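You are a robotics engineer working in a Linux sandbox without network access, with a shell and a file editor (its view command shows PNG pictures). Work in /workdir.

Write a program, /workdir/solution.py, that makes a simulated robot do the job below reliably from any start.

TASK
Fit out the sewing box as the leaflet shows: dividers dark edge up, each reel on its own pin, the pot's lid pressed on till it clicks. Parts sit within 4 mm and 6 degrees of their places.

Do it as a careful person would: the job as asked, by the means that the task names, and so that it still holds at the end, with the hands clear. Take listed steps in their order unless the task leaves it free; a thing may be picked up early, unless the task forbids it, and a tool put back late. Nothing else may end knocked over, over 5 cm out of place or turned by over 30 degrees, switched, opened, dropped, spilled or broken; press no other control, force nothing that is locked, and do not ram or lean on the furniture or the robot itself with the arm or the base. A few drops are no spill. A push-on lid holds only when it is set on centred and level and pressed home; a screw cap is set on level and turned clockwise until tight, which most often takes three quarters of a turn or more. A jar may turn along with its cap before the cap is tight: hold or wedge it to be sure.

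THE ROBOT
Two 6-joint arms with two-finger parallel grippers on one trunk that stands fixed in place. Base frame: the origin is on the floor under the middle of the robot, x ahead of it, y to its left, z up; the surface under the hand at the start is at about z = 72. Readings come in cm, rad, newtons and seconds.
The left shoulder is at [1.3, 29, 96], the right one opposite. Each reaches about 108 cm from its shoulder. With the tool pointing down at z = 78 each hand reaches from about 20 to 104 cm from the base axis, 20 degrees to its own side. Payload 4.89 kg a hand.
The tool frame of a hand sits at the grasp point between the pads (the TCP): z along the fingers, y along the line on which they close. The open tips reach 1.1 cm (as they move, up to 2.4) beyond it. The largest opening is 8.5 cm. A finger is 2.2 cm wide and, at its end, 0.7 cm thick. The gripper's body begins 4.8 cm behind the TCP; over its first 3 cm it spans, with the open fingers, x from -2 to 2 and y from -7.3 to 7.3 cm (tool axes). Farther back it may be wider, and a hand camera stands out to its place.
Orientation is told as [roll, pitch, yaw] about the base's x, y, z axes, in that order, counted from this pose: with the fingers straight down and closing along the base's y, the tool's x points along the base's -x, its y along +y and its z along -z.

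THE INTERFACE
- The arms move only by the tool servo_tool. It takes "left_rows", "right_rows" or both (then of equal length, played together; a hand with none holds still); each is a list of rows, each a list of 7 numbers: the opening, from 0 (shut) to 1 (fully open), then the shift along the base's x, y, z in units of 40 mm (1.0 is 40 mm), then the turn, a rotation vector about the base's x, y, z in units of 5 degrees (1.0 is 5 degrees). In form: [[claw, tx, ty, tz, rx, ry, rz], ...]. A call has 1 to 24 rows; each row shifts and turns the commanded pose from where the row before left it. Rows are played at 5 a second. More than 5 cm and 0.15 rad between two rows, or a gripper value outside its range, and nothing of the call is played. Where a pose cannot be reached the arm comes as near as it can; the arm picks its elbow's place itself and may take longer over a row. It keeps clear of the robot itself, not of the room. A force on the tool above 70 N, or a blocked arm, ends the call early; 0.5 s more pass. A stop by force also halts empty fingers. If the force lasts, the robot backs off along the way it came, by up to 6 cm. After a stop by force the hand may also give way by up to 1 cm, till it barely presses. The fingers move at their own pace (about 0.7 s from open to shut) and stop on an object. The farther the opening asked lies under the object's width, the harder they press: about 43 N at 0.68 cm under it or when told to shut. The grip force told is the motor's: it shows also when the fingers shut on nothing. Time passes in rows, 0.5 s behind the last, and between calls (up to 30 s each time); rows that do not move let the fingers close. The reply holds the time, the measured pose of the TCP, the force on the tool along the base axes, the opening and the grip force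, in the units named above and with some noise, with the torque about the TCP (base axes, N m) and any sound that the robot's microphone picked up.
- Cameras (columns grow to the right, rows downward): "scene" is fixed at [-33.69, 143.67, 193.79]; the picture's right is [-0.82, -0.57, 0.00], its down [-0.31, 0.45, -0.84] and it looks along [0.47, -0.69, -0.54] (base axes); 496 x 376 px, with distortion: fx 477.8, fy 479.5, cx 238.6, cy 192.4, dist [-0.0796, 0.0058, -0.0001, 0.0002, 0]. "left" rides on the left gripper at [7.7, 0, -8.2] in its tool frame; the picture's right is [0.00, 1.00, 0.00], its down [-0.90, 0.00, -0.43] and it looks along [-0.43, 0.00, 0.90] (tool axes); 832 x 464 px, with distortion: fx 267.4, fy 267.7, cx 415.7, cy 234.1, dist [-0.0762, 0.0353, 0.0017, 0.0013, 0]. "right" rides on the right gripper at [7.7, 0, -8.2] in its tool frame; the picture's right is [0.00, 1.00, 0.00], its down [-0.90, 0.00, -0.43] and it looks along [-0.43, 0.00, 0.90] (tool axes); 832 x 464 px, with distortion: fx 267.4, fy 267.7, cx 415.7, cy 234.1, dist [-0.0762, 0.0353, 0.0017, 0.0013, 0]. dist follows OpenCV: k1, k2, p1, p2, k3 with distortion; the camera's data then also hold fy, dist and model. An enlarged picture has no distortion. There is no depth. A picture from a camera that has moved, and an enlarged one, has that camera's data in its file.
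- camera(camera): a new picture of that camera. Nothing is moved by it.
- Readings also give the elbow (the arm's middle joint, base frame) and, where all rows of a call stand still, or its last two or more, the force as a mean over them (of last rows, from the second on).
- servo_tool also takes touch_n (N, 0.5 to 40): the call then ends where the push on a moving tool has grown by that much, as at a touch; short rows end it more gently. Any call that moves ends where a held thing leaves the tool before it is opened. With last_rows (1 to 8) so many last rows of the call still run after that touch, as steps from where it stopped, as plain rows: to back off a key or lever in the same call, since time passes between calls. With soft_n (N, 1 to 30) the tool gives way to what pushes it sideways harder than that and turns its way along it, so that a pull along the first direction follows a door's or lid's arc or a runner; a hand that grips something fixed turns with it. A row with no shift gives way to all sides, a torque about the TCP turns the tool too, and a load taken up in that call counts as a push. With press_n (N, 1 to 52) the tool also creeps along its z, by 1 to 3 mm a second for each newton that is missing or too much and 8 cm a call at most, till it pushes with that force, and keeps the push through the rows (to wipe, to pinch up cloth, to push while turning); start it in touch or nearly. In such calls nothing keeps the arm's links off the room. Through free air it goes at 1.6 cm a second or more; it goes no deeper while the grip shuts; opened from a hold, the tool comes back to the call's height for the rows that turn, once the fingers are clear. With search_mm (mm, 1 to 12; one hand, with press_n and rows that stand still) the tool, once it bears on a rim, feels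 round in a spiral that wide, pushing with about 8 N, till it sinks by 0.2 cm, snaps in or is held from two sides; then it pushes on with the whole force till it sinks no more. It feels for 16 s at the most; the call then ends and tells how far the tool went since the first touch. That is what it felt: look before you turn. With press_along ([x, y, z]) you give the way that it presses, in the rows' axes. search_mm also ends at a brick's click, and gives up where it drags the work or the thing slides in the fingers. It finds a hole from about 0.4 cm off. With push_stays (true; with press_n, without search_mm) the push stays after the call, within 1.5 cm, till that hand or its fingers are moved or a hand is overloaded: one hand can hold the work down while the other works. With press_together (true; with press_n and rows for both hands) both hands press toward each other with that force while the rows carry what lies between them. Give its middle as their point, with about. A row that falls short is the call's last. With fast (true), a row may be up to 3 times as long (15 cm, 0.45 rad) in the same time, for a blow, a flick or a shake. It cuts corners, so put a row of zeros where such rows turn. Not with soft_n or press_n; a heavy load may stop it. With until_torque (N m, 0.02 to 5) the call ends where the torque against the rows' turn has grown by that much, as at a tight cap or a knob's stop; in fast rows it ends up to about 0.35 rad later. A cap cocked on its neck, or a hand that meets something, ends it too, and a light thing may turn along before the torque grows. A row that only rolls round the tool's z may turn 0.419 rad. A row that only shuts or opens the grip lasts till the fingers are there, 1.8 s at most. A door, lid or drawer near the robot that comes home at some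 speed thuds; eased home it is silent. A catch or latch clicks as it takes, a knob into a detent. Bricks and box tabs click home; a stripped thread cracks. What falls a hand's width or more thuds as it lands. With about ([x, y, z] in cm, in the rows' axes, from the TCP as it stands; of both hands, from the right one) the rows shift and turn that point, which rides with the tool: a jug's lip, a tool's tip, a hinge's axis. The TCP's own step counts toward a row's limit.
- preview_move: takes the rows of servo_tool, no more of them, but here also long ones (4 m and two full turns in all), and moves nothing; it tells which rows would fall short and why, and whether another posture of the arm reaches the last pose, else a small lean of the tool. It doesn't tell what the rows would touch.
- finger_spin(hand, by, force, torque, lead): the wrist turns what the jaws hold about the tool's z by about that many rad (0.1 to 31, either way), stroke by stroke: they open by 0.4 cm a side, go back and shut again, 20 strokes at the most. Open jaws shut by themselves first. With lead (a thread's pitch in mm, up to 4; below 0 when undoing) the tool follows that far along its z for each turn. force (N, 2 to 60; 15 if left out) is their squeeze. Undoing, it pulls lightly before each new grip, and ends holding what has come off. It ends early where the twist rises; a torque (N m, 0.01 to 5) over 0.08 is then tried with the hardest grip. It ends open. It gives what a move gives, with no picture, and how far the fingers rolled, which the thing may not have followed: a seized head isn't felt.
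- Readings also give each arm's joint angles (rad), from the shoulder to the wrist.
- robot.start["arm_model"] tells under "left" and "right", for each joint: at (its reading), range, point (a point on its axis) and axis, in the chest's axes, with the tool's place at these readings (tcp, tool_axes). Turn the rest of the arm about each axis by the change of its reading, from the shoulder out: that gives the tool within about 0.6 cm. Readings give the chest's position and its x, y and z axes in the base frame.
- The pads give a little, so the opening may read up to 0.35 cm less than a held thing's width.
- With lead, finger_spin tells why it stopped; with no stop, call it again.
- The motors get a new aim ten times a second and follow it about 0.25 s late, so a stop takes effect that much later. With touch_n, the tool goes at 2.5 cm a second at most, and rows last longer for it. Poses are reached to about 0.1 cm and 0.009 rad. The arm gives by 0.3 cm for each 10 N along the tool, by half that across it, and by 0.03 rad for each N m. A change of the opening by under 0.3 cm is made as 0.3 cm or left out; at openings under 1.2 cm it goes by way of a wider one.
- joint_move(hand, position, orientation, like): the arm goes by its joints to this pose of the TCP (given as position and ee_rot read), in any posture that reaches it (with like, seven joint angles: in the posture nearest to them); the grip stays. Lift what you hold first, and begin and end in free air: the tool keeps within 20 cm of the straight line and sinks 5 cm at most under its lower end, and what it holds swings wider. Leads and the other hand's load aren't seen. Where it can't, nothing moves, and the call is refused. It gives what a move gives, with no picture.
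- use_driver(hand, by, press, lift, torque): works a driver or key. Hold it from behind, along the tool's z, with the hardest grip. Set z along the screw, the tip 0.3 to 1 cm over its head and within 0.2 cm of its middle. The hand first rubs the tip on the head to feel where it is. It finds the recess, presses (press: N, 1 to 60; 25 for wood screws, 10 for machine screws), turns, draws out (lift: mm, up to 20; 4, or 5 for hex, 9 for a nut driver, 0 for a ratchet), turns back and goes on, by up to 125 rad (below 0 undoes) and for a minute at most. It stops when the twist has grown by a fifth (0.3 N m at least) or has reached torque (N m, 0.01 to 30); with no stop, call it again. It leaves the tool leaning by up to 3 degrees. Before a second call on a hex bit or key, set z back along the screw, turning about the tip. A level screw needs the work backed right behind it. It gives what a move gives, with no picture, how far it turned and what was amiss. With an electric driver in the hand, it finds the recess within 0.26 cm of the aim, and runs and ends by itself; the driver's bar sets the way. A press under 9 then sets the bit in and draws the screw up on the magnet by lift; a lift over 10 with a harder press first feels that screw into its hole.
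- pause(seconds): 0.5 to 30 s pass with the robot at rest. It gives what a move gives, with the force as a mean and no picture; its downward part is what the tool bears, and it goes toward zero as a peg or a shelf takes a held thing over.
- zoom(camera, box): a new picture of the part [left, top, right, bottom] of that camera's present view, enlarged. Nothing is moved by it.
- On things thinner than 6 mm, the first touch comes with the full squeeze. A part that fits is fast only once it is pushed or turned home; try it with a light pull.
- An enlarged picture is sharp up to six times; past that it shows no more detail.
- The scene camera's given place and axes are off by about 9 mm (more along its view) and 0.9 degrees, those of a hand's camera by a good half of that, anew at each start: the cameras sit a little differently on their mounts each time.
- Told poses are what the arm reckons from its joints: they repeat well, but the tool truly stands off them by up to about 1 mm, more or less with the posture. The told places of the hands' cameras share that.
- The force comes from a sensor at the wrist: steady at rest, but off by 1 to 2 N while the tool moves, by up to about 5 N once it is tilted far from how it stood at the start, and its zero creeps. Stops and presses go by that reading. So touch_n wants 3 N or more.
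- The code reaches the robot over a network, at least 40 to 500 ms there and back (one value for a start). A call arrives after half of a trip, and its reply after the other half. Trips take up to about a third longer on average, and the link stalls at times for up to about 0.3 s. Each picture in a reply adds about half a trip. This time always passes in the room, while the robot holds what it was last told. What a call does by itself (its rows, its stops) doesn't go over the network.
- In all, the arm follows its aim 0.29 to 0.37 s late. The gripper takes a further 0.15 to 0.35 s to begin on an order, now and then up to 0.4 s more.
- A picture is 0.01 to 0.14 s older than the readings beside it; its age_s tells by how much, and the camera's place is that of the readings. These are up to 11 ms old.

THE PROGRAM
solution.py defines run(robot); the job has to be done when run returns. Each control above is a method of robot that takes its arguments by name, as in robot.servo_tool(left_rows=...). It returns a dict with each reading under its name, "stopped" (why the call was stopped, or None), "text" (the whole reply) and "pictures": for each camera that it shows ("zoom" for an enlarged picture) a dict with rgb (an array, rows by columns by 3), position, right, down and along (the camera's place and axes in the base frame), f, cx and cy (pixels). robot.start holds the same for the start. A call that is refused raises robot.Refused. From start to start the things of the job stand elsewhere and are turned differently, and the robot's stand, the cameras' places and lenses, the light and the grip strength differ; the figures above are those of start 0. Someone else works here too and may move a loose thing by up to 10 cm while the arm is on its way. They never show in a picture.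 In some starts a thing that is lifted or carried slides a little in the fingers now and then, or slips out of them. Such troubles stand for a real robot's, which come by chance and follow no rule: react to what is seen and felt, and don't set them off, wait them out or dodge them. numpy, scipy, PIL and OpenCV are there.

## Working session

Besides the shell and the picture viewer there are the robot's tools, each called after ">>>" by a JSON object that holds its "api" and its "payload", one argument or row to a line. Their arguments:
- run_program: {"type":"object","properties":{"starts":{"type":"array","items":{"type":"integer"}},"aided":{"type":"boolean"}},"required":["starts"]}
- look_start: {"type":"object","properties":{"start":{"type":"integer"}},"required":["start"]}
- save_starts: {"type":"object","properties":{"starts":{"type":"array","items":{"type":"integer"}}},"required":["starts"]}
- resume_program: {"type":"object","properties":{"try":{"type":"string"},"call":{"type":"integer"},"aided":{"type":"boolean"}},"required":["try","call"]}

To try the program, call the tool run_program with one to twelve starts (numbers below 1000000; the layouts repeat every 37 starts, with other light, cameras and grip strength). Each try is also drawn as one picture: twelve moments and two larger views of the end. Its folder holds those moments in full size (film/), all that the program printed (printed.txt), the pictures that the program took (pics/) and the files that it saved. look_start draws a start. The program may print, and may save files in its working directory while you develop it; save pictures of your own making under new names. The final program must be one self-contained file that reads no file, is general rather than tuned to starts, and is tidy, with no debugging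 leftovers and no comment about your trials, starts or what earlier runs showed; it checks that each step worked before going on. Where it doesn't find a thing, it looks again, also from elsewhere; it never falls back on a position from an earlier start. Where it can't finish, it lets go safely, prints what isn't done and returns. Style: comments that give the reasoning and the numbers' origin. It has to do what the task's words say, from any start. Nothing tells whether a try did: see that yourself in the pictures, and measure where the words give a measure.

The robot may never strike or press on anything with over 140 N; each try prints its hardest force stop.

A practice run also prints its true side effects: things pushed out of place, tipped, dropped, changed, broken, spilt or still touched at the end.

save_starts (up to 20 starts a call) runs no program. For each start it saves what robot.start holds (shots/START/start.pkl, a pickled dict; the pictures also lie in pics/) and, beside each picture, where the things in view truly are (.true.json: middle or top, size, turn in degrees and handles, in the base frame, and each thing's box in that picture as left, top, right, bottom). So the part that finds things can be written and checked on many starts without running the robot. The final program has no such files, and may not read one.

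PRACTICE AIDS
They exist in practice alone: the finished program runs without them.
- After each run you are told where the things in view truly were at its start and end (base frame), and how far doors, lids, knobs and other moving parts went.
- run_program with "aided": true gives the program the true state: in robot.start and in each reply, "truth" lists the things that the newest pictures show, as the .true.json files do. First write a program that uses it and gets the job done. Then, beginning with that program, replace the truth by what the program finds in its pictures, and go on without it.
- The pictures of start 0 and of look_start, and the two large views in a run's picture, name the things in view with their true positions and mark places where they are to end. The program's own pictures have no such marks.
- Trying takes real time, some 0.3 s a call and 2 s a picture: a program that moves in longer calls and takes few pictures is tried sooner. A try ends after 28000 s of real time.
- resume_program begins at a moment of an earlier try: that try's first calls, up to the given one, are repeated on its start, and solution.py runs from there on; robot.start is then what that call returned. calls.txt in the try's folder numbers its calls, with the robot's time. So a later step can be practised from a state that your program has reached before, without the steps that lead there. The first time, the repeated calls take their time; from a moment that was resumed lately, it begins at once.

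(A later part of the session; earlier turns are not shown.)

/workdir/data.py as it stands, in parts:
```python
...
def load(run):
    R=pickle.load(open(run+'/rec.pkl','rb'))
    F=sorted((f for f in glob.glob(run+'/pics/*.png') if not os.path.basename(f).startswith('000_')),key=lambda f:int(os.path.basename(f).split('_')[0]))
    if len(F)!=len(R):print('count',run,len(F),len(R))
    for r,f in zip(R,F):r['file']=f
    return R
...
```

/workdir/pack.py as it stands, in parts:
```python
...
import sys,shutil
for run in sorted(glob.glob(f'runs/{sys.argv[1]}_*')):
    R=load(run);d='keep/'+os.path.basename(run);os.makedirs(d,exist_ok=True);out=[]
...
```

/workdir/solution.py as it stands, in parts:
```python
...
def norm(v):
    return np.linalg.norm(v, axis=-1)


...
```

>>> {"api": "run_program", "payload": {
  "starts": [60,61,62,63,64,65,66,67,68,69,70,71]
}}

```text
start 60: the program ran to its end; ended at 730 s after 403 calls; force stops 0; side effects: none; picture: runs/034_start60/film.png
truly, at the start (base frame, cm): sewing box middle [67.0, -5.5, 74.7], turned -90.0 degrees; long divider middle [66.8, 21.5, 73.9], turned -90.0 degrees; short divider middle [62.4, 21.5, 73.9], turned -90.0 degrees; long divider middle [75.6, 21.5, 73.9], turned -90.0 degrees; short divider middle [71.2, 21.5, 73.9], turned -90.0 degrees; red cotton reel middle [76.0, -35.5, 74.7], turned -90.0 degrees; orange cotton reel middle [69.5, -23.7, 74.7], turned -90.0 degrees; yellow cotton reel middle [76.0, -41.3, 74.7], turned -90.0 degrees; green cotton reel middle [76.0, -23.7, 74.7], turned -90.0 degrees; blue cotton reel middle [69.5, -29.5, 74.7], turned -90.0 degrees; purple cotton reel middle [76.0, -29.5, 74.7], turned -90.0 degrees; pincushion block middle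 [62.6, -25.5, 75.3], turned -90.0 degrees; button pot middle [62.6, -34.5, 74.6], turned -90.0 degrees; brass thimble middle [62.4, -41.3, 73.6], turned -90.0 degrees; button pot lid middle [69.3, -38.7, 73.1], turned -90.0 degrees; notions tray middle [69.0, -32.5, 72.8], turned -90.0 degrees
truly, at the end (base frame, cm): sewing box middle [66.8, -5.2, 74.7], turned -90.0 degrees; long divider middle [64.1, -5.3, 74.4], turned -90.0 degrees; short divider middle [66.8, -8.8, 74.4], turned -180.0 degrees; long divider middle [69.5, -5.2, 74.4], turned -90.0 degrees; short divider middle [66.7, -1.8, 74.4], turned 0.0 degrees; red cotton reel middle [72.3, 1.7, 75.2], turned -90.0 degrees; orange cotton reel middle [72.2, -5.2, 75.2], turned -90.0 degrees; yellow cotton reel middle [72.3, -12.3, 75.2], turned -90.0 degrees; green cotton reel middle [66.9, 1.8, 75.2], turned -90.0 degrees; blue cotton reel middle [66.9, -5.2, 75.2], turned -90.0 degrees; purple cotton reel middle [66.9, -12.2, 75.2], turned -90.0 degrees; pincushion block middle [61.4, 1.8, 75.8], turned -90.0 degrees; button pot middle [61.5, -5.1, 75.1], turned -90.0 degrees; brass thimble middle [61.4, -12.3, 76.5], turned -90.0 degrees; button pot lid middle [61.5, -5.1, 76.9], turned -90.0 degrees
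The sewing box is fitted out.

start 61: the program ran to its end; ended at 862 s after 437 calls; force stops 0; side effects: none; picture: runs/034_start61/film.png
truly, at the start (base frame, cm): sewing box middle [82.0, -5.5, 74.7], turned -90.0 degrees; long divider middle [81.8, 21.5, 73.9], turned -90.0 degrees; short divider middle [77.4, 21.5, 73.9], turned -90.0 degrees; long divider middle [90.6, 21.5, 73.9], turned -90.0 degrees; short divider middle [86.2, 21.5, 73.9], turned -90.0 degrees; red cotton reel middle [91.0, -35.5, 74.7], turned -90.0 degrees; orange cotton reel middle [84.5, -23.7, 74.7], turned -90.0 degrees; yellow cotton reel middle [91.0, -41.3, 74.7], turned -90.0 degrees; green cotton reel middle [91.0, -23.7, 74.7], turned -90.0 degrees; blue cotton reel middle [84.5, -29.5, 74.7], turned -90.0 degrees; purple cotton reel middle [91.0, -29.5, 74.7], turned -90.0 degrees; pincushion block middle [77.6, -25.5, 75.3], turned -90.0 degrees; button pot middle [77.6, -34.5, 74.6], turned -90.0 degrees; brass thimble middle [77.4, -41.3, 73.6], turned -90.0 degrees; button pot lid middle [84.3, -38.7, 73.1], turned -90.0 degrees; notions tray middle [84.0, -32.5, 72.8], turned -90.0 degrees
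truly, at the end (base frame, cm): sewing box middle [81.8, -5.1, 74.7], turned -90.0 degrees; long divider middle [79.2, -5.1, 74.4], turned -90.0 degrees; short divider middle [81.9, -1.6, 74.4], turned 0.0 degrees; long divider middle [84.5, -5.1, 74.4], turned -90.0 degrees; short divider middle [81.8, -8.6, 74.4], turned 0.0 degrees; red cotton reel middle [87.3, 1.9, 75.2], turned -90.0 degrees; orange cotton reel middle [87.3, -5.1, 75.2], turned -90.0 degrees; yellow cotton reel middle [87.2, -12.1, 75.2], turned -82.0 degrees; green cotton reel middle [81.9, 1.9, 75.2], turned -90.0 degrees; blue cotton reel middle [81.9, -5.1, 75.2], turned -84.0 degrees; purple cotton reel middle [81.8, -12.1, 75.2], turned -90.0 degrees; pincushion block middle [76.4, 1.9, 75.8], turned -90.0 degrees; button pot middle [76.5, -5.0, 75.1], turned -90.0 degrees; brass thimble middle [76.3, -12.0, 76.5], turned -90.0 degrees; button pot lid middle [76.5, -5.0, 76.9], turned -91.0 degrees; muddy handkerchief middle [34.8, -78.2, 76.1], its own corners [[46.7, -70.2, 76.1], [27.4, -66.2, 76.1], [23.3, -85.6, 76.1], [42.6, -89.6, 76.1]], 100% lying open
The sewing box is fitted out.

start 62: the program ran to its end; ended at 707 s after 421 calls; force stops 0; side effects: none; picture: runs/034_start62/film.png
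truly, at the start (base frame, cm): sewing box middle [77.0, -10.5, 74.7], turned -90.0 degrees; long divider middle [76.8, 16.5, 73.9], turned -90.0 degrees; short divider middle [72.4, 16.5, 73.9], turned -90.0 degrees; long divider middle [85.6, 16.5, 73.9], turned -90.0 degrees; short divider middle [81.2, 16.5, 73.9], turned -90.0 degrees; red cotton reel middle [86.0, -40.5, 74.7], turned -90.0 degrees; orange cotton reel middle [79.5, -28.7, 74.7], turned -90.0 degrees; yellow cotton reel middle [86.0, -46.3, 74.7], turned -90.0 degrees; green cotton reel middle [86.0, -28.7, 74.7], turned -90.0 degrees; blue cotton reel middle [79.5, -34.5, 74.7], turned -90.0 degrees; purple cotton reel middle [86.0, -34.5, 74.7], turned -90.0 degrees; pincushion block middle [72.6, -30.5, 75.3], turned -90.0 degrees; button pot middle [72.6, -39.5, 74.6], turned -90.0 degrees; brass thimble middle [72.4, -46.3, 73.6], turned -90.0 degrees; button pot lid middle [79.3, -43.7, 73.1], turned -90.0 degrees; divider tray middle [79.0, 16.5, 72.8], turned -90.0 degrees
truly, at the end (base frame, cm): sewing box middle [76.9, -10.4, 74.7], turned -90.0 degrees; long divider middle [74.2, -10.4, 74.4], turned -90.0 degrees; short divider middle [76.9, -13.9, 74.4], turned -180.0 degrees; long divider middle [79.6, -10.4, 74.4], turned -90.0 degrees; short divider middle [76.8, -7.0, 74.4], turned 0.0 degrees; red cotton reel middle [82.4, -3.4, 75.2], turned -90.0 degrees; orange cotton reel middle [82.3, -10.4, 75.2], turned -90.0 degrees; yellow cotton reel middle [82.4, -17.4, 75.2], turned -90.0 degrees; green cotton reel middle [76.9, -3.4, 75.2], turned -90.0 degrees; blue cotton reel middle [77.0, -10.4, 75.2], turned -89.0 degrees; purple cotton reel middle [77.0, -17.4,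 75.2], turned -90.0 degrees; pincushion block middle [71.6, -3.4, 75.8], turned -90.0 degrees; button pot middle [71.5, -10.4, 75.1], turned -89.0 degrees; brass thimble middle [71.5, -17.4, 76.5], turned -90.0 degrees; button pot lid middle [71.5, -10.4, 76.9], turned -90.0 degrees
The sewing box is fitted out.

start 63: the program ran to its end; ended at 768 s after 415 calls; force stops 0; side effects: none; picture: runs/034_start63/film.png
truly, at the start (base frame, cm): sewing box middle [73.9, -9.5, 74.7], turned -89.0 degrees; long divider middle [71.8, 16.5, 73.9], turned -90.0 degrees; short divider middle [67.4, 16.5, 73.9], turned -90.0 degrees; long divider middle [80.6, 16.5, 73.9], turned -90.0 degrees; short divider middle [76.2, 16.5, 73.9], turned -90.0 degrees; red cotton reel middle [81.0, -40.5, 74.7], turned -90.0 degrees; orange cotton reel middle [74.5, -28.7, 74.7], turned -90.0 degrees; yellow cotton reel middle [81.0, -46.3, 74.7], turned -90.0 degrees; green cotton reel middle [81.0, -28.7, 74.7], turned -90.0 degrees; blue cotton reel middle [74.5, -34.5, 74.7], turned -90.0 degrees; purple cotton reel middle [81.0, -34.5, 74.7], turned -90.0 degrees; pincushion block middle [67.6, -30.5, 75.3], turned -90.0 degrees; button pot middle [67.6, -39.5, 74.6], turned -90.0 degrees; brass thimble middle [67.4, -46.3, 73.6], turned -90.0 degrees; button pot lid middle [74.3, -43.7, 73.1], turned -90.0 degrees; divider tray middle [74.0, 16.5, 72.8], turned -90.0 degrees
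truly, at the end (base frame, cm): sewing box middle [73.6, -9.2, 74.7], turned -89.0 degrees; long divider middle [76.3, -9.2, 74.4], turned -89.0 degrees; short divider middle [73.7, -12.7, 74.4], turned -179.0 degrees; long divider middle [71.0, -9.3, 74.4], turned -89.0 degrees; short divider middle [73.5, -5.7, 74.4], turned -179.0 degrees; red cotton reel middle [79.0, -2.1, 75.2], turned -90.0 degrees; orange cotton reel middle [79.1, -9.1, 75.2], turned -90.0 degrees; yellow cotton reel middle [79.2, -16.1, 75.2], turned -91.0 degrees; green cotton reel middle [73.5, -2.2, 75.2], turned -91.0 degrees; blue cotton reel middle [73.7, -9.3, 75.2], turned -90.0 degrees; purple cotton reel middle [73.8, -16.2, 75.2], turned -90.0 degrees; pincushion block middle [68.1, -2.3, 75.8], turned -89.0 degrees; button pot middle [68.4, -9.3, 75.1], turned -89.0 degrees; brass thimble middle [68.3, -16.4, 76.5], turned -90.0 degrees; button pot lid middle [68.4, -9.3, 76.9], turned -90.0 degrees
The sewing box is fitted out.

start 64: the program ran to its end; ended at 738 s after 402 calls; force stops 0; side effects: none; picture: runs/034_start64/film.png
truly, at the start (base frame, cm): sewing box middle [77.4, -9.1, 74.7], turned -92.0 degrees; long divider middle [76.8, 16.5, 73.9], turned -90.0 degrees; short divider middle [72.4, 16.5, 73.9], turned -90.0 degrees; long divider middle [85.6, 16.5, 73.9], turned -90.0 degrees; short divider middle [81.2, 16.5, 73.9], turned -90.0 degrees; red cotton reel middle [86.0, -40.5, 74.7], turned -90.0 degrees; orange cotton reel middle [79.5, -28.7, 74.7], turned -90.0 degrees; yellow cotton reel middle [86.0, -46.3, 74.7], turned -90.0 degrees; green cotton reel middle [86.0, -28.7, 74.7], turned -90.0 degrees; blue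 cotton reel middle [79.5, -34.5, 74.7], turned -90.0 degrees; purple cotton reel middle [86.0, -34.5, 74.7], turned -90.0 degrees; pincushion block middle [72.6, -30.5, 75.3], turned -90.0 degrees; button pot middle [72.6, -39.5, 74.6], turned -90.0 degrees; brass thimble middle [72.4, -46.3, 73.6], turned -90.0 degrees; button pot lid middle [79.3, -43.7, 73.1], turned -90.0 degrees; notions tray middle [79.0, -37.5, 72.8], turned -90.0 degrees
truly, at the end (base frame, cm): sewing box middle [77.2, -8.9, 74.7], turned -92.0 degrees; long divider middle [74.5, -8.8, 74.4], turned -92.0 degrees; short divider middle [77.3, -5.4, 74.4], turned -2.0 degrees; long divider middle [79.9, -8.9, 74.4], turned -92.0 degrees; short divider middle [77.1, -12.4, 74.4], turned -2.0 degrees; red cotton reel middle [82.9, -2.0, 75.2], turned -90.0 degrees; orange cotton reel middle [82.7, -9.0, 75.2], turned -90.0 degrees; yellow cotton reel middle [82.5, -16.0, 75.2], turned -90.0 degrees; green cotton reel middle [77.5, -1.9, 75.2], turned -90.0 degrees; blue cotton reel middle [77.3, -8.9, 75.2], turned -90.0 degrees; purple cotton reel middle [77.1, -15.9, 75.2], turned -90.0 degrees; pincushion block middle [72.1, -1.7, 75.8], turned -92.0 degrees; button pot middle [72.0, -8.8, 75.1], turned -91.0 degrees; brass thimble middle [71.5, -15.7, 76.5], turned -90.0 degrees; button pot lid middle [72.0, -8.8, 76.9], turned -92.0 degrees
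The sewing box is fitted out.

start 65: the program ran to its end; ended at 741 s after 431 calls; force stops 0; side effects: none; picture: runs/034_start65/film.png
truly, at the start (base frame, cm): sewing box middle [77.1, -9.8, 74.7], turned -88.0 degrees; long divider middle [76.8, 16.5, 73.9], turned -90.0 degrees; short divider middle [72.4, 16.5, 73.9], turned -90.0 degrees; long divider middle [85.6, 16.5, 73.9], turned -90.0 degrees; short divider middle [81.2, 16.5, 73.9], turned -90.0 degrees; red cotton reel middle [86.0, -40.5, 74.7], turned -90.0 degrees; orange cotton reel middle [79.5, -28.7, 74.7], turned -90.0 degrees; yellow cotton reel middle [86.0, -46.3, 74.7], turned -90.0 degrees; green cotton reel middle [86.0, -28.7, 74.7], turned -90.0 degrees; blue cotton reel middle [79.5, -34.5, 74.7], turned -90.0 degrees; purple cotton reel middle [86.0, -34.5, 74.7], turned -90.0 degrees; pincushion block middle [72.6, -30.5, 75.3], turned -90.0 degrees; button pot middle [72.6, -39.5, 74.6], turned -90.0 degrees; brass thimble middle [72.4, -46.3, 73.6], turned -90.0 degrees; button pot lid middle [79.3, -43.7, 73.1], turned -90.0 degrees; divider tray middle [79.0, 16.5, 72.8], turned -90.0 degrees
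truly, at the end (base frame, cm): sewing box middle [76.8, -9.7, 74.7], turned -88.0 degrees; long divider middle [74.1, -9.8, 74.4], turned -88.0 degrees; short divider middle [76.9, -13.2, 74.4], turned -178.0 degrees; long divider middle [79.5, -9.6, 74.4], turned -88.0 degrees; short divider middle [76.7, -6.2, 74.4], turned -178.0 degrees; red cotton reel middle [82.0, -2.5, 75.2], turned -89.0 degrees; orange cotton reel middle [82.2, -9.4, 75.2], turned -90.0 degrees; yellow cotton reel middle [82.5, -16.5, 75.2], turned -90.0 degrees; green cotton reel middle [76.6, -2.7, 75.2], turned -91.0 degrees; blue cotton reel middle [76.8, -9.6, 75.2], turned -90.0 degrees; purple cotton reel middle [77.0, -16.7, 75.2], turned -90.0 degrees; pincushion block middle [71.2, -2.9, 75.8], turned -88.0 degrees; button pot middle [71.5, -9.8, 75.1], turned -92.0 degrees; brass thimble middle [71.6, -16.9, 76.5], turned -90.0 degrees; button pot lid middle [71.5, -9.8, 76.9], turned -90.0 degrees
The sewing box is fitted out.

start 66: the program ran to its end; ended at 741 s after 403 calls; force stops 0; side effects: none; picture: runs/034_start66/film.png
truly, at the start (base frame, cm): sewing box middle [82.0, -0.5, 74.7], turned -90.0 degrees; long divider middle [82.3, 28.1, 73.9], turned -91.0 degrees; short divider middle [77.9, 28.2, 73.9], turned -91.0 degrees; long divider middle [91.1, 28.0, 73.9], turned -91.0 degrees; short divider middle [86.7, 28.1, 73.9], turned -91.0 degrees; red cotton reel middle [91.0, -30.5, 74.7], turned -90.0 degrees; orange cotton reel middle [84.5, -18.7, 74.7], turned -90.0 degrees; yellow cotton reel middle [91.0, -36.3, 74.7], turned -90.0 degrees; green cotton reel middle [91.0, -18.7, 74.7], turned -90.0 degrees; blue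 cotton reel middle [84.5, -24.5, 74.7], turned -90.0 degrees; purple cotton reel middle [91.0, -24.5, 74.7], turned -90.0 degrees; pincushion block middle [77.6, -20.5, 75.3], turned -90.0 degrees; button pot middle [77.6, -29.5, 74.6], turned -90.0 degrees; brass thimble middle [77.4, -36.3, 73.6], turned -90.0 degrees; button pot lid middle [84.3, -33.7, 73.1], turned -90.0 degrees; divider tray middle [84.5, 28.1, 72.8], turned -91.0 degrees
truly, at the end (base frame, cm): sewing box middle [81.8, -0.2, 74.7], turned -90.0 degrees; long divider middle [79.1, -0.2, 74.4], turned -90.0 degrees; short divider middle [81.8, 3.3, 74.4], turned 180.0 degrees; long divider middle [84.5, -0.2, 74.4], turned -90.0 degrees; short divider middle [81.8, -3.7, 74.4], turned -180.0 degrees; red cotton reel middle [87.2, 6.7, 75.2], turned -89.0 degrees; orange cotton reel middle [87.2, -0.3, 75.2], turned -90.0 degrees; yellow cotton reel middle [87.3, -7.3, 75.2], turned -90.0 degrees; green cotton reel middle [81.9, 6.8, 75.2], turned -96.0 degrees; blue cotton reel middle [81.9, -0.3, 75.2], turned -90.0 degrees; purple cotton reel middle [81.9, -7.3, 75.2], turned -90.0 degrees; pincushion block middle [76.5, 6.8, 75.8], turned -90.0 degrees; button pot middle [76.5, -0.2, 75.1], turned -90.0 degrees; brass thimble middle [76.3, -7.2, 76.5], turned -90.0 degrees; button pot lid middle [76.5, -0.2, 76.9], turned -91.0 degrees; muddy handkerchief middle [34.8, -73.2, 76.1], its own corners [[46.7, -65.2, 76.1], [27.4, -61.2, 76.1], [23.3, -80.6, 76.1], [42.6, -84.6, 76.1]], 100% lying open
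The sewing box is fitted out.

start 67: the program ran to its end; ended at 709 s after 415 calls; force stops 0; side effects: none; picture: runs/034_start67/film.png
truly, at the start (base frame, cm): sewing box middle [67.4, -9.9, 74.7], turned -88.0 degrees; long divider middle [66.8, 16.5, 73.9], turned -90.0 degrees; short divider middle [62.4, 16.5, 73.9], turned -90.0 degrees; long divider middle [75.6, 16.5, 73.9], turned -90.0 degrees; short divider middle [71.2, 16.5, 73.9], turned -90.0 degrees; red cotton reel middle [76.0, -40.5, 74.7], turned -90.0 degrees; orange cotton reel middle [69.5, -28.7, 74.7], turned -90.0 degrees; yellow cotton reel middle [76.0, -46.3, 74.7], turned -90.0 degrees; green cotton reel middle [76.0, -28.7, 74.7], turned -90.0 degrees; blue cotton reel middle [69.5, -34.5, 74.7], turned -90.0 degrees; purple cotton reel middle [76.0, -34.5, 74.7], turned -90.0 degrees; pincushion block middle [62.6, -30.5, 75.3], turned -90.0 degrees; button pot middle [62.6, -39.5, 74.6], turned -90.0 degrees; brass thimble middle [62.4, -46.3, 73.6], turned -90.0 degrees; button pot lid middle [69.3, -43.7, 73.1], turned -90.0 degrees; divider tray middle [69.0, 16.5, 72.8], turned -90.0 degrees
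truly, at the end (base frame, cm): sewing box middle [67.3, -9.7, 74.7], turned -88.0 degrees; long divider middle [64.7, -9.8, 74.4], turned -88.0 degrees; short divider middle [67.5, -13.2, 74.4], turned -178.0 degrees; long divider middle [70.0, -9.6, 74.4], turned -88.0 degrees; short divider middle [67.2, -6.2, 74.4], turned -178.0 degrees; red cotton reel middle [72.5, -2.5, 75.2], turned -90.0 degrees; orange cotton reel middle [72.8, -9.5, 75.2], turned -90.0 degrees; yellow cotton reel middle [73.0, -16.4, 75.2], turned -90.0 degrees; green cotton reel middle [67.1, -2.7, 75.2], turned -90.0 degrees; blue cotton reel middle [67.4, -9.6, 75.2], turned -90.0 degrees; purple cotton reel middle [67.6, -16.7, 75.2], turned -91.0 degrees; pincushion block middle [61.7, -2.9, 75.8], turned -88.0 degrees; button pot middle [62.0, -9.8, 75.1], turned -89.0 degrees; brass thimble middle [62.2, -16.9, 76.5], turned -90.0 degrees; button pot lid middle [62.0, -9.8, 76.9], turned -90.0 degrees; notions tray middle [69.0, -37.5, 72.8], turned -90.0 degrees
The sewing box is fitted out.

start 68: the program ran to its end; ended at 747 s after 402 calls; force stops 0; side effects: none; picture: runs/034_start68/film.png
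truly, at the start (base frame, cm): sewing box middle [72.0, -0.5, 74.7], turned -90.0 degrees; long divider middle [71.8, 26.5, 73.9], turned -90.0 degrees; short divider middle [67.4, 26.5, 73.9], turned -90.0 degrees; long divider middle [80.6, 26.5, 73.9], turned -90.0 degrees; short divider middle [76.2, 26.5, 73.9], turned -90.0 degrees; red cotton reel middle [81.0, -30.5, 74.7], turned -90.0 degrees; orange cotton reel middle [74.5, -18.7, 74.7], turned -90.0 degrees; yellow cotton reel middle [81.0, -36.3, 74.7], turned -90.0 degrees; green cotton reel middle [81.0, -18.7, 74.7], turned -90.0 degrees; blue cotton reel middle [74.5, -24.5, 74.7], turned -90.0 degrees; purple cotton reel middle [81.0, -24.5, 74.7], turned -90.0 degrees; pincushion block middle [67.6, -20.5, 75.3], turned -90.0 degrees; button pot middle [67.6, -29.5, 74.6], turned -90.0 degrees; brass thimble middle [67.4, -36.3, 73.6], turned -90.0 degrees; button pot lid middle [74.3, -33.7, 73.1], turned -90.0 degrees; divider tray middle [74.0, 26.5, 72.8], turned -90.0 degrees
truly, at the end (base frame, cm): sewing box middle [71.9, -0.3, 74.7], turned -90.0 degrees; long divider middle [69.1, -0.3, 74.4], turned -90.0 degrees; short divider middle [71.8, 3.2, 74.4], turned 0.0 degrees; long divider middle [74.5, -0.3, 74.4], turned -90.0 degrees; short divider middle [71.8, -3.8, 74.4], turned -180.0 degrees; red cotton reel middle [77.3, 6.7, 75.2], turned -90.0 degrees; orange cotton reel middle [77.3, -0.3, 75.2], turned -90.0 degrees; yellow cotton reel middle [77.3, -7.2, 75.2], turned -97.0 degrees; green cotton reel middle [71.9, 6.7, 75.2], turned -90.0 degrees; blue cotton reel middle [71.9, -0.3, 75.2], turned -90.0 degrees; purple cotton reel middle [71.9, -7.3, 75.2], turned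 -90.0 degrees; pincushion block middle [66.5, 6.6, 75.8], turned -90.0 degrees; button pot middle [66.5, -0.2, 75.1], turned -83.0 degrees; brass thimble middle [66.4, -7.3, 76.5], turned -90.0 degrees; button pot lid middle [66.5, -0.2, 76.9], turned -81.0 degrees; muddy handkerchief middle [24.7, -73.2, 76.1], its own corners [[36.7, -65.2, 76.1], [17.4, -61.2, 76.1], [13.3, -80.7, 76.1], [32.6, -84.7, 76.1]], 100% lying open
The sewing box is fitted out.

start 69: the program ran to its end; ended at 742 s after 442 calls; force stops 0; side effects: none; picture: runs/034_start69/film.png
truly, at the start (base frame, cm): sewing box middle [72.0, 0.5, 74.7], turned -91.0 degrees; long divider middle [72.4, 28.0, 73.9], turned -89.0 degrees; short divider middle [68.0, 27.9, 73.9], turned -89.0 degrees; long divider middle [81.2, 28.3, 73.9], turned -89.0 degrees; short divider middle [76.8, 28.1, 73.9], turned -89.0 degrees; red cotton reel middle [81.0, -30.5, 74.7], turned -90.0 degrees; orange cotton reel middle [74.5, -18.7, 74.7], turned -90.0 degrees; yellow cotton reel middle [81.0, -36.3, 74.7], turned -90.0 degrees; green cotton reel middle [81.0, -18.7, 74.7], turned -90.0 degrees; blue cotton reel middle [74.5, -24.5, 74.7], turned -90.0 degrees; purple cotton reel middle [81.0, -24.5, 74.7], turned -90.0 degrees; pincushion block middle [67.6, -20.5, 75.3], turned -90.0 degrees; button pot middle [67.6, -29.5, 74.6], turned -90.0 degrees; brass thimble middle [67.4, -36.3, 73.6], turned -90.0 degrees; button pot lid middle [74.3, -33.7, 73.1], turned -90.0 degrees; divider tray middle [74.6, 28.1, 72.8], turned -89.0 degrees
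truly, at the end (base frame, cm): sewing box middle [71.9, 0.7, 74.7], turned -92.0 degrees; long divider middle [69.1, 0.7, 74.4], turned -92.0 degrees; short divider middle [71.9, 4.1, 74.4], turned -2.0 degrees; long divider middle [74.5, 0.6, 74.4], turned -92.0 degrees; short divider middle [71.7, -2.9, 74.4], turned -2.0 degrees; red cotton reel middle [77.5, 7.5, 75.2], turned -75.0 degrees; orange cotton reel middle [77.3, 0.6, 75.2], turned -90.0 degrees; yellow cotton reel middle [77.1, -6.4, 75.2], turned -90.0 degrees; green cotton reel middle [72.1, 7.7, 75.2], turned -90.0 degrees; blue cotton reel middle [71.9, 0.6, 75.2], turned -89.0 degrees; purple cotton reel middle [71.7, -6.3, 75.2], turned -90.0 degrees; pincushion block middle [66.6, 7.8, 75.8], turned -92.0 degrees; button pot middle [66.5, 0.8, 75.1], turned -94.0 degrees; brass thimble middle [66.3, -6.2, 76.5], turned -90.0 degrees; button pot lid middle [66.5, 0.8, 76.9], turned -90.0 degrees; muddy handkerchief middle [24.7, -73.2, 76.1], its own corners [[36.7, -65.2, 76.1], [17.4, -61.2, 76.1], [13.3, -80.7, 76.1], [32.6, -84.7, 76.1]], 100% lying open
red reel: it is no longer where it was
The sewing box is fitted out.

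start 70: the program ran to its end; ended at 825 s after 400 calls; force stops 0; side effects: none; picture: runs/034_start70/film.png
truly, at the start (base frame, cm): sewing box middle [83.2, 0.1, 74.7], turned -88.0 degrees; long divider middle [81.8, 26.5, 73.9], turned -90.0 degrees; short divider middle [77.4, 26.5, 73.9], turned -90.0 degrees; long divider middle [90.6, 26.5, 73.9], turned -90.0 degrees; short divider middle [86.2, 26.5, 73.9], turned -90.0 degrees; red cotton reel middle [91.0, -30.5, 74.7], turned -90.0 degrees; orange cotton reel middle [84.5, -18.7, 74.7], turned -90.0 degrees; yellow cotton reel middle [91.0, -36.3, 74.7], turned -90.0 degrees; green cotton reel middle [91.0, -18.7, 74.7], turned -90.0 degrees; blue cotton reel middle [84.5, -24.5, 74.7], turned -90.0 degrees; purple cotton reel middle [91.0, -24.5, 74.7], turned -90.0 degrees; pincushion block middle [77.6, -20.5, 75.3], turned -90.0 degrees; button pot middle [77.6, -29.5, 74.6], turned -90.0 degrees; brass thimble middle [77.4, -36.3, 73.6], turned -90.0 degrees; button pot lid middle [84.3, -33.7, 73.1], turned -90.0 degrees; notions tray middle [84.0, -27.5, 72.8], turned -90.0 degrees
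truly, at the end (base frame, cm): sewing box middle [83.0, 0.1, 74.7], turned -88.0 degrees; long divider middle [80.3, 0.0, 74.4], turned -88.0 degrees; short divider middle [82.9, 3.6, 74.4], turned -178.0 degrees; long divider middle [85.7, 0.2, 74.4], turned -88.0 degrees; short divider middle [83.1, -3.4, 74.4], turned -178.0 degrees; red cotton reel middle [88.2, 7.4, 75.2], turned -90.0 degrees; orange cotton reel middle [88.5, 0.3, 75.2], turned -90.0 degrees; yellow cotton reel middle [88.8, -6.7, 75.2], turned -90.0 degrees; green cotton reel middle [82.8, 7.1, 75.2], turned -90.0 degrees; blue cotton reel middle [83.1, 0.1, 75.2], turned -90.0 degrees; purple cotton reel middle [83.3, -6.9, 75.2], turned -90.0 degrees; pincushion block middle [77.4, 6.9, 75.8], turned -88.0 degrees; button pot middle [77.8, -0.1, 75.1], turned -88.0 degrees; brass thimble middle [77.8, -7.0, 76.5], turned -90.0 degrees; button pot lid middle [77.8, -0.1, 76.9], turned -90.0 degrees; muddy handkerchief middle [34.8, -73.2, 76.1], its own corners [[46.7, -65.2, 76.1], [27.4, -61.2, 76.1], [23.3, -80.6, 76.1], [42.6, -84.6, 76.1]], 100% lying open
The sewing box is fitted out.

start 71: the program ran to its end; ended at 815 s after 456 calls; force stops 0; side effects: none; picture: runs/034_start71/film.png
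truly, at the start (base frame, cm): sewing box middle [83.0, -4.7, 74.7], turned -92.0 degrees; long divider middle [81.8, 21.5, 73.9], turned -90.0 degrees; short divider middle [77.4, 21.5, 73.9], turned -90.0 degrees; long divider middle [90.6, 21.5, 73.9], turned -90.0 degrees; short divider middle [86.2, 21.5, 73.9], turned -90.0 degrees; red cotton reel middle [91.0, -35.5, 74.7], turned -90.0 degrees; orange cotton reel middle [84.5, -23.7, 74.7], turned -90.0 degrees; yellow cotton reel middle [91.0, -41.3, 74.7], turned -90.0 degrees; green cotton reel middle [91.0, -23.7, 74.7], turned -90.0 degrees; blue cotton reel middle [84.5, -29.5, 74.7], turned -90.0 degrees; purple cotton reel middle [91.0, -29.5, 74.7], turned -90.0 degrees; pincushion block middle [77.6, -25.5, 75.3], turned -90.0 degrees; button pot middle [77.6, -34.5, 74.6], turned -90.0 degrees; brass thimble middle [77.4, -41.3, 73.6], turned -90.0 degrees; button pot lid middle [84.3, -38.7, 73.1], turned -90.0 degrees; notions tray middle [84.0, -32.5, 72.8], turned -90.0 degrees
truly, at the end (base frame, cm): sewing box middle [82.9, -4.6, 74.7], turned -91.0 degrees; long divider middle [80.2, -4.6, 74.4], turned -91.0 degrees; short divider middle [83.0, -1.2, 74.4], turned -1.0 degrees; long divider middle [85.6, -4.7, 74.4], turned -91.0 degrees; short divider middle [82.8, -8.1, 74.4], turned -1.0 degrees; red cotton reel middle [88.5, 2.2, 75.2], turned -90.0 degrees; orange cotton reel middle [88.3, -4.8, 75.2], turned -90.0 degrees; yellow cotton reel middle [88.2, -11.8, 75.2], turned -90.0 degrees; green cotton reel middle [83.1, 2.3, 75.2], turned -90.0 degrees; blue cotton reel middle [82.9, -4.6, 75.2], turned -90.0 degrees; purple cotton reel middle [82.8, -11.7, 75.2], turned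 -90.0 degrees; pincushion block middle [77.6, 2.4, 75.8], turned -91.0 degrees; button pot middle [77.6, -4.5, 75.1], turned -86.0 degrees; brass thimble middle [77.3, -11.5, 76.5], turned -90.0 degrees; button pot lid middle [77.6, -4.5, 76.9], turned -83.0 degrees; muddy handkerchief middle [34.7, -78.2, 76.1], its own corners [[46.7, -70.2, 76.1], [27.4, -66.2, 76.1], [23.3, -85.7, 76.1], [42.6, -89.7, 76.1]], 100% lying open
back long divider: it slipped out of the fingers
The sewing box is fitted out.
```

```bash
cd /workdir && cat > meas.py <<'E'
import numpy as np,sys
# per line: start | box x y yaw | 4 dividers (long short long short) x y yaw | 6 reels x y | cushion x y yaw | pot, thimble, lid x y
for l in open(sys.argv[1]):
    s,b,d,r,c,o=[np.array(p.split(),float) for p in l.split('|')]
    a=np.radians(b[2]);R=np.array([[np.cos(a),-np.sin(a)],[np.sin(a),np.cos(a)]]);loc=lambda p:(p-b[:2])@R
    d=d.reshape(4,3);D=loc(d[:,:2]);assert D[0,1]*D[2,1]<0 and D[1,0]*D[3,0]<0
    n=lambda v:10*np.linalg.norm(v,axis=-1)
    ed=n(abs(D)-[(0,2.7),(3.5,0)]*2);ang=abs((np.r_[d[:,2]-[0,90,0,90],c[2]]-b[2]+90)%180-90)
    er=n(loc(r.reshape(6,2))-[(x,y) for y in (5.4,0) for x in (-7,0,7)])
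    eo=n(loc(np.r_[c[:2],o].reshape(4,2))-[(-7,-5.4),(0,-5.4),(7,-5.4),(0,-5.4)])
    print('start %d: mm dividers %.1f reels %.1f cushion %.1f pot %.1f thimble %.1f lid %.1f; dividers/cushion turn %d deg'%(s[0],ed.max(),er.max(),*eo,ang.max()))
E
cat > end034.txt <<'E'
60|66.8 -5.2 -90|64.1 -5.3 -90 66.8 -8.8 -180 69.5 -5.2 -90 66.7 -1.8 0|72.3 1.7 72.2 -5.2 72.3 -12.3 66.9 1.8 66.9 -5.2 66.9 -12.2|61.4 1.8 -90|61.5 -5.1 61.4 -12.3 61.5 -5.1
61|81.8 -5.1 -90|79.2 -5.1 -90 81.9 -1.6 0 84.5 -5.1 -90 81.8 -8.6 0|87.3 1.9 87.3 -5.1 87.2 -12.1 81.9 1.9 81.9 -5.1 81.8 -12.1|76.4 1.9 -90|76.5 -5.0 76.3 -12.0 76.5 -5.0
62|76.9 -10.4 -90|74.2 -10.4 -90 76.9 -13.9 -180 79.6 -10.4 -90 76.8 -7.0 0|82.4 -3.4 82.3 -10.4 82.4 -17.4 76.9 -3.4 77.0 -10.4 77.0 -17.4|71.6 -3.4 -90|71.5 -10.4 71.5 -17.4 71.5 -10.4
63|73.6 -9.2 -89|76.3 -9.2 -89 73.7 -12.7 -179 71.0 -9.3 -89 73.5 -5.7 -179|79.0 -2.1 79.1 -9.1 79.2 -16.1 73.5 -2.2 73.7 -9.3 73.8 -16.2|68.1 -2.3 -89|68.4 -9.3 68.3 -16.4 68.4 -9.3
64|77.2 -8.9 -92|74.5 -8.8 -92 77.3 -5.4 -2 79.9 -8.9 -92 77.1 -12.4 -2|82.9 -2.0 82.7 -9.0 82.5 -16.0 77.5 -1.9 77.3 -8.9 77.1 -15.9|72.1 -1.7 -92|72.0 -8.8 71.5 -15.7 72.0 -8.8
65|76.8 -9.7 -88|74.1 -9.8 -88 76.9 -13.2 -178 79.5 -9.6 -88 76.7 -6.2 -178|82.0 -2.5 82.2 -9.4 82.5 -16.5 76.6 -2.7 76.8 -9.6 77.0 -16.7|71.2 -2.9 -88|71.5 -9.8 71.6 -16.9 71.5 -9.8
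66|81.8 -0.2 -90|79.1 -0.2 -90 81.8 3.3 180 84.5 -0.2 -90 81.8 -3.7 -180|87.2 6.7 87.2 -0.3 87.3 -7.3 81.9 6.8 81.9 -0.3 81.9 -7.3|76.5 6.8 -90|76.5 -0.2 76.3 -7.2 76.5 -0.2
67|67.3 -9.7 -88|64.7 -9.8 -88 67.5 -13.2 -178 70.0 -9.6 -88 67.2 -6.2 -178|72.5 -2.5 72.8 -9.5 73.0 -16.4 67.1 -2.7 67.4 -9.6 67.6 -16.7|61.7 -2.9 -88|62.0 -9.8 62.2 -16.9 62.0 -9.8
68|71.9 -0.3 -90|69.1 -0.3 -90 71.8 3.2 0 74.5 -0.3 -90 71.8 -3.8 -180|77.3 6.7 77.3 -0.3 77.3 -7.2 71.9 6.7 71.9 -0.3 71.9 -7.3|66.5 6.6 -90|66.5 -0.2 66.4 -7.3 66.5 -0.2
69|71.9 0.7 -92|69.1 0.7 -92 71.9 4.1 -2 74.5 0.6 -92 71.7 -2.9 -2|77.5 7.5 77.3 0.6 77.1 -6.4 72.1 7.7 71.9 0.6 71.7 -6.3|66.6 7.8 -92|66.5 0.8 66.3 -6.2 66.5 0.8
70|83.0 0.1 -88|80.3 0.0 -88 82.9 3.6 -178 85.7 0.2 -88 83.1 -3.4 -178|88.2 7.4 88.5 0.3 88.8 -6.7 82.8 7.1 83.1 0.1 83.3 -6.9|77.4 6.9 -88|77.8 -0.1 77.8 -7.0 77.8 -0.1
71|82.9 -4.6 -91|80.2 -4.6 -91 83.0 -1.2 -1 85.6 -4.7 -91 82.8 -8.1 -1|88.5 2.2 88.3 -4.8 88.2 -11.8 83.1 2.3 82.9 -4.6 82.8 -11.7|77.6 2.4 -91|77.6 -4.5 77.3 -11.5 77.6 -4.5
E
python meas.py end034.txt; ls runs/034_start71/pics | tail -4; cmp solution.py runs/034_start71/solution.py && echo same file
```

```text
start 60: mm dividers 1.4 reels 1.4 cushion 0.0 pot 1.4 thimble 1.0 lid 1.4; dividers/cushion turn 0 deg
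start 61: mm dividers 1.0 reels 1.0 cushion 0.0 pot 1.4 thimble 1.4 lid 1.4; dividers/cushion turn 0 deg
start 62: mm dividers 1.4 reels 1.0 cushion 1.0 pot 0.0 thimble 0.0 lid 0.0; dividers/cushion turn 0 deg
start 63: mm dividers 1.1 reels 1.4 cushion 0.2 pot 2.0 thimble 1.1 lid 2.0; dividers/cushion turn 0 deg
start 64: mm dividers 0.9 reels 1.7 cushion 0.5 pot 2.2 thimble 0.6 lid 2.2; dividers/cushion turn 0 deg
start 65: mm dividers 0.2 reels 1.1 cushion 0.4 pot 1.3 thimble 0.5 lid 1.3; dividers/cushion turn 0 deg
start 66: mm dividers 0.0 reels 1.4 cushion 1.0 pot 1.0 thimble 1.0 lid 1.0; dividers/cushion turn 0 deg
start 67: mm dividers 1.0 reels 1.4 cushion 0.4 pot 1.3 thimble 0.5 lid 1.3; dividers/cushion turn 0 deg
start 68: mm dividers 1.0 reels 1.0 cushion 1.0 pot 1.0 thimble 1.0 lid 1.0; dividers/cushion turn 0 deg
start 69: mm dividers 1.6 reels 1.0 cushion 1.7 pot 0.9 thimble 1.0 lid 0.9; dividers/cushion turn 0 deg
start 70: mm dividers 0.2 reels 1.6 cushion 0.4 pot 2.0 thimble 1.0 lid 2.0; dividers/cushion turn 0 deg
start 71: mm dividers 1.1 reels 1.3 cushion 1.0 pot 1.0 thimble 0.8 lid 1.0; dividers/cushion turn 0 deg
495_zoom.json
495_zoom.png
507_zoom.json
507_zoom.png
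same file
```

View /workdir/runs/034_start71/film.png

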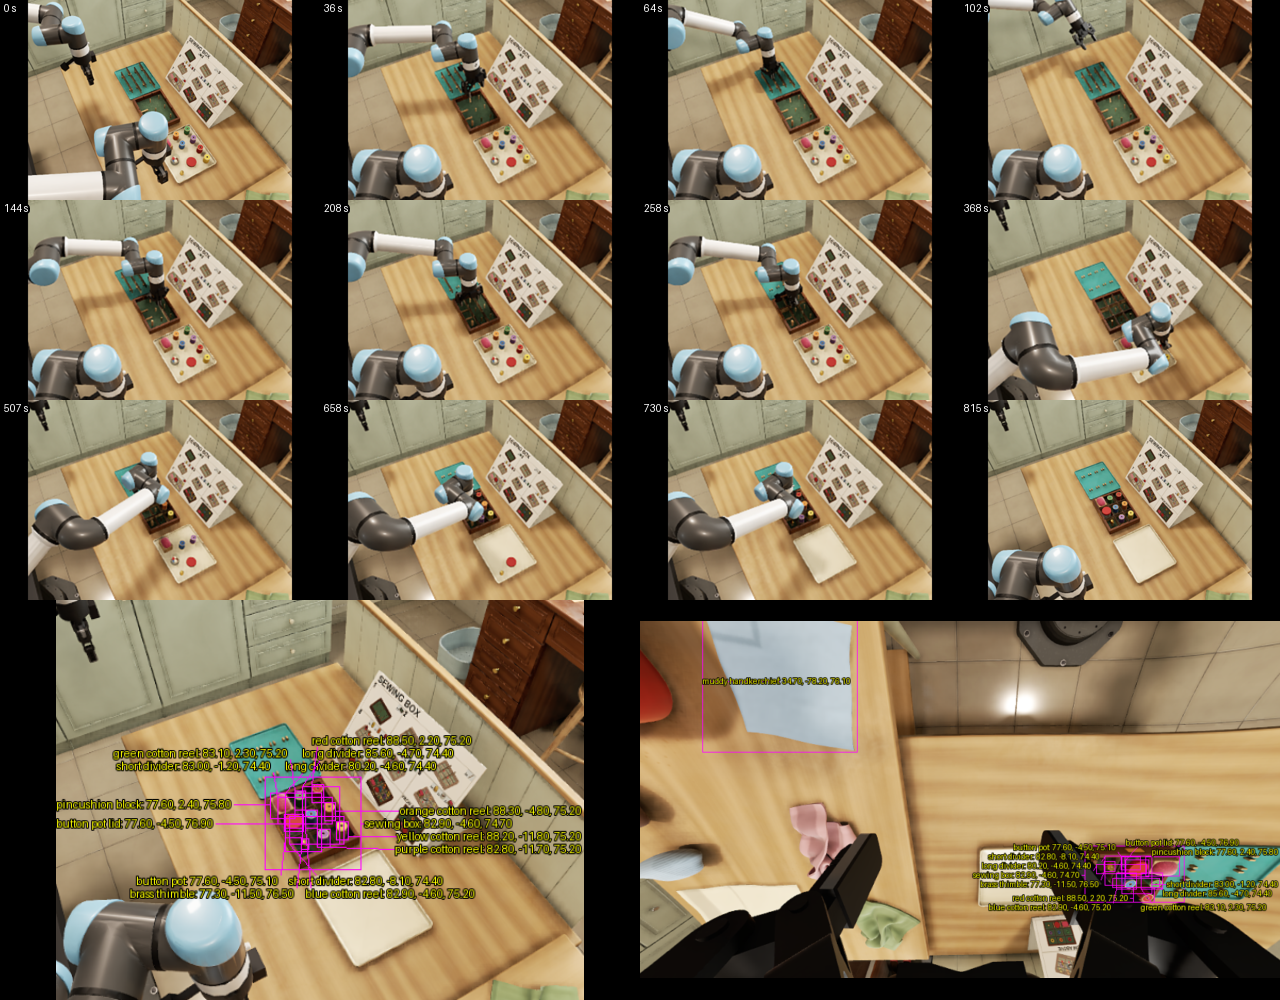

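```bash
cd /workdir && cat > lastpics.py <<'E'
import glob,sys,cv2,numpy as np
ims=[]
for d in sorted(glob.glob(f'runs/{sys.argv[1]}_*')):
    f=sorted(glob.glob(d+'/pics/*_zoom.png'),key=lambda p:int(p.split('/')[-1].split('_')[0]))[-1]
    im=cv2.imread(f);h,w=im.shape[:2];im=cv2.resize(im[:,int(w*.12):int(w*.88)],(480,352),interpolation=cv2.INTER_AREA)
    cv2.putText(im,d.split('start')[1],(5,25),0,.8,(255,255,255),2);ims.append(im)
cv2.imwrite(f'pics/last_{sys.argv[1]}.png',np.vstack([np.hstack(ims[k:k+4]) for k in range(0,12,4)]))
E
python lastpics.py 034; python - <<'E'
import glob,json
out={}
for f in glob.glob('/workdir/shots/*/pics/*.true.json'):
    j=json.load(open(f));j=j if isinstance(j,list) else j.get('things',j)
    for t in j:
        if isinstance(t,dict) and t.get('name')=='sewing box':out[int(f.split('/')[3])%37]=[round(x) for x in t['centre'][:2]]
print(sorted(out.items()))
E
```

```text
[(0, [68, -10]), (1, [72, -10]), (2, [44, 52]), (3, [55, -48]), (4, [51, -44]), (5, [72, 0]), (6, [41, 56]), (7, [44, 51]), (8, [82, 0]), (9, [68, -10]), (10, [77, 0]), (11, [68, 1]), (12, [76, 1]), (13, [45, 52]), (14, [73, 1]), (15, [44, 52]), (16, [67, -10]), (17, [77, -6]), (18, [51, -44]), (19, [72, -6]), (20, [73, -10]), (21, [55, -48]), (22, [77, -10]), (23, [67, -6]), (24, [82, -6]), (25, [77, -10]), (26, [74, -10]), (27, [77, -9]), (28, [77, -10]), (29, [82, 0]), (30, [67, -10]), (31, [72, 0]), (32, [72, 0]), (33, [83, 0]), (34, [83, -5]), (35, [79, 0]), (36, [41, 55])]
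```

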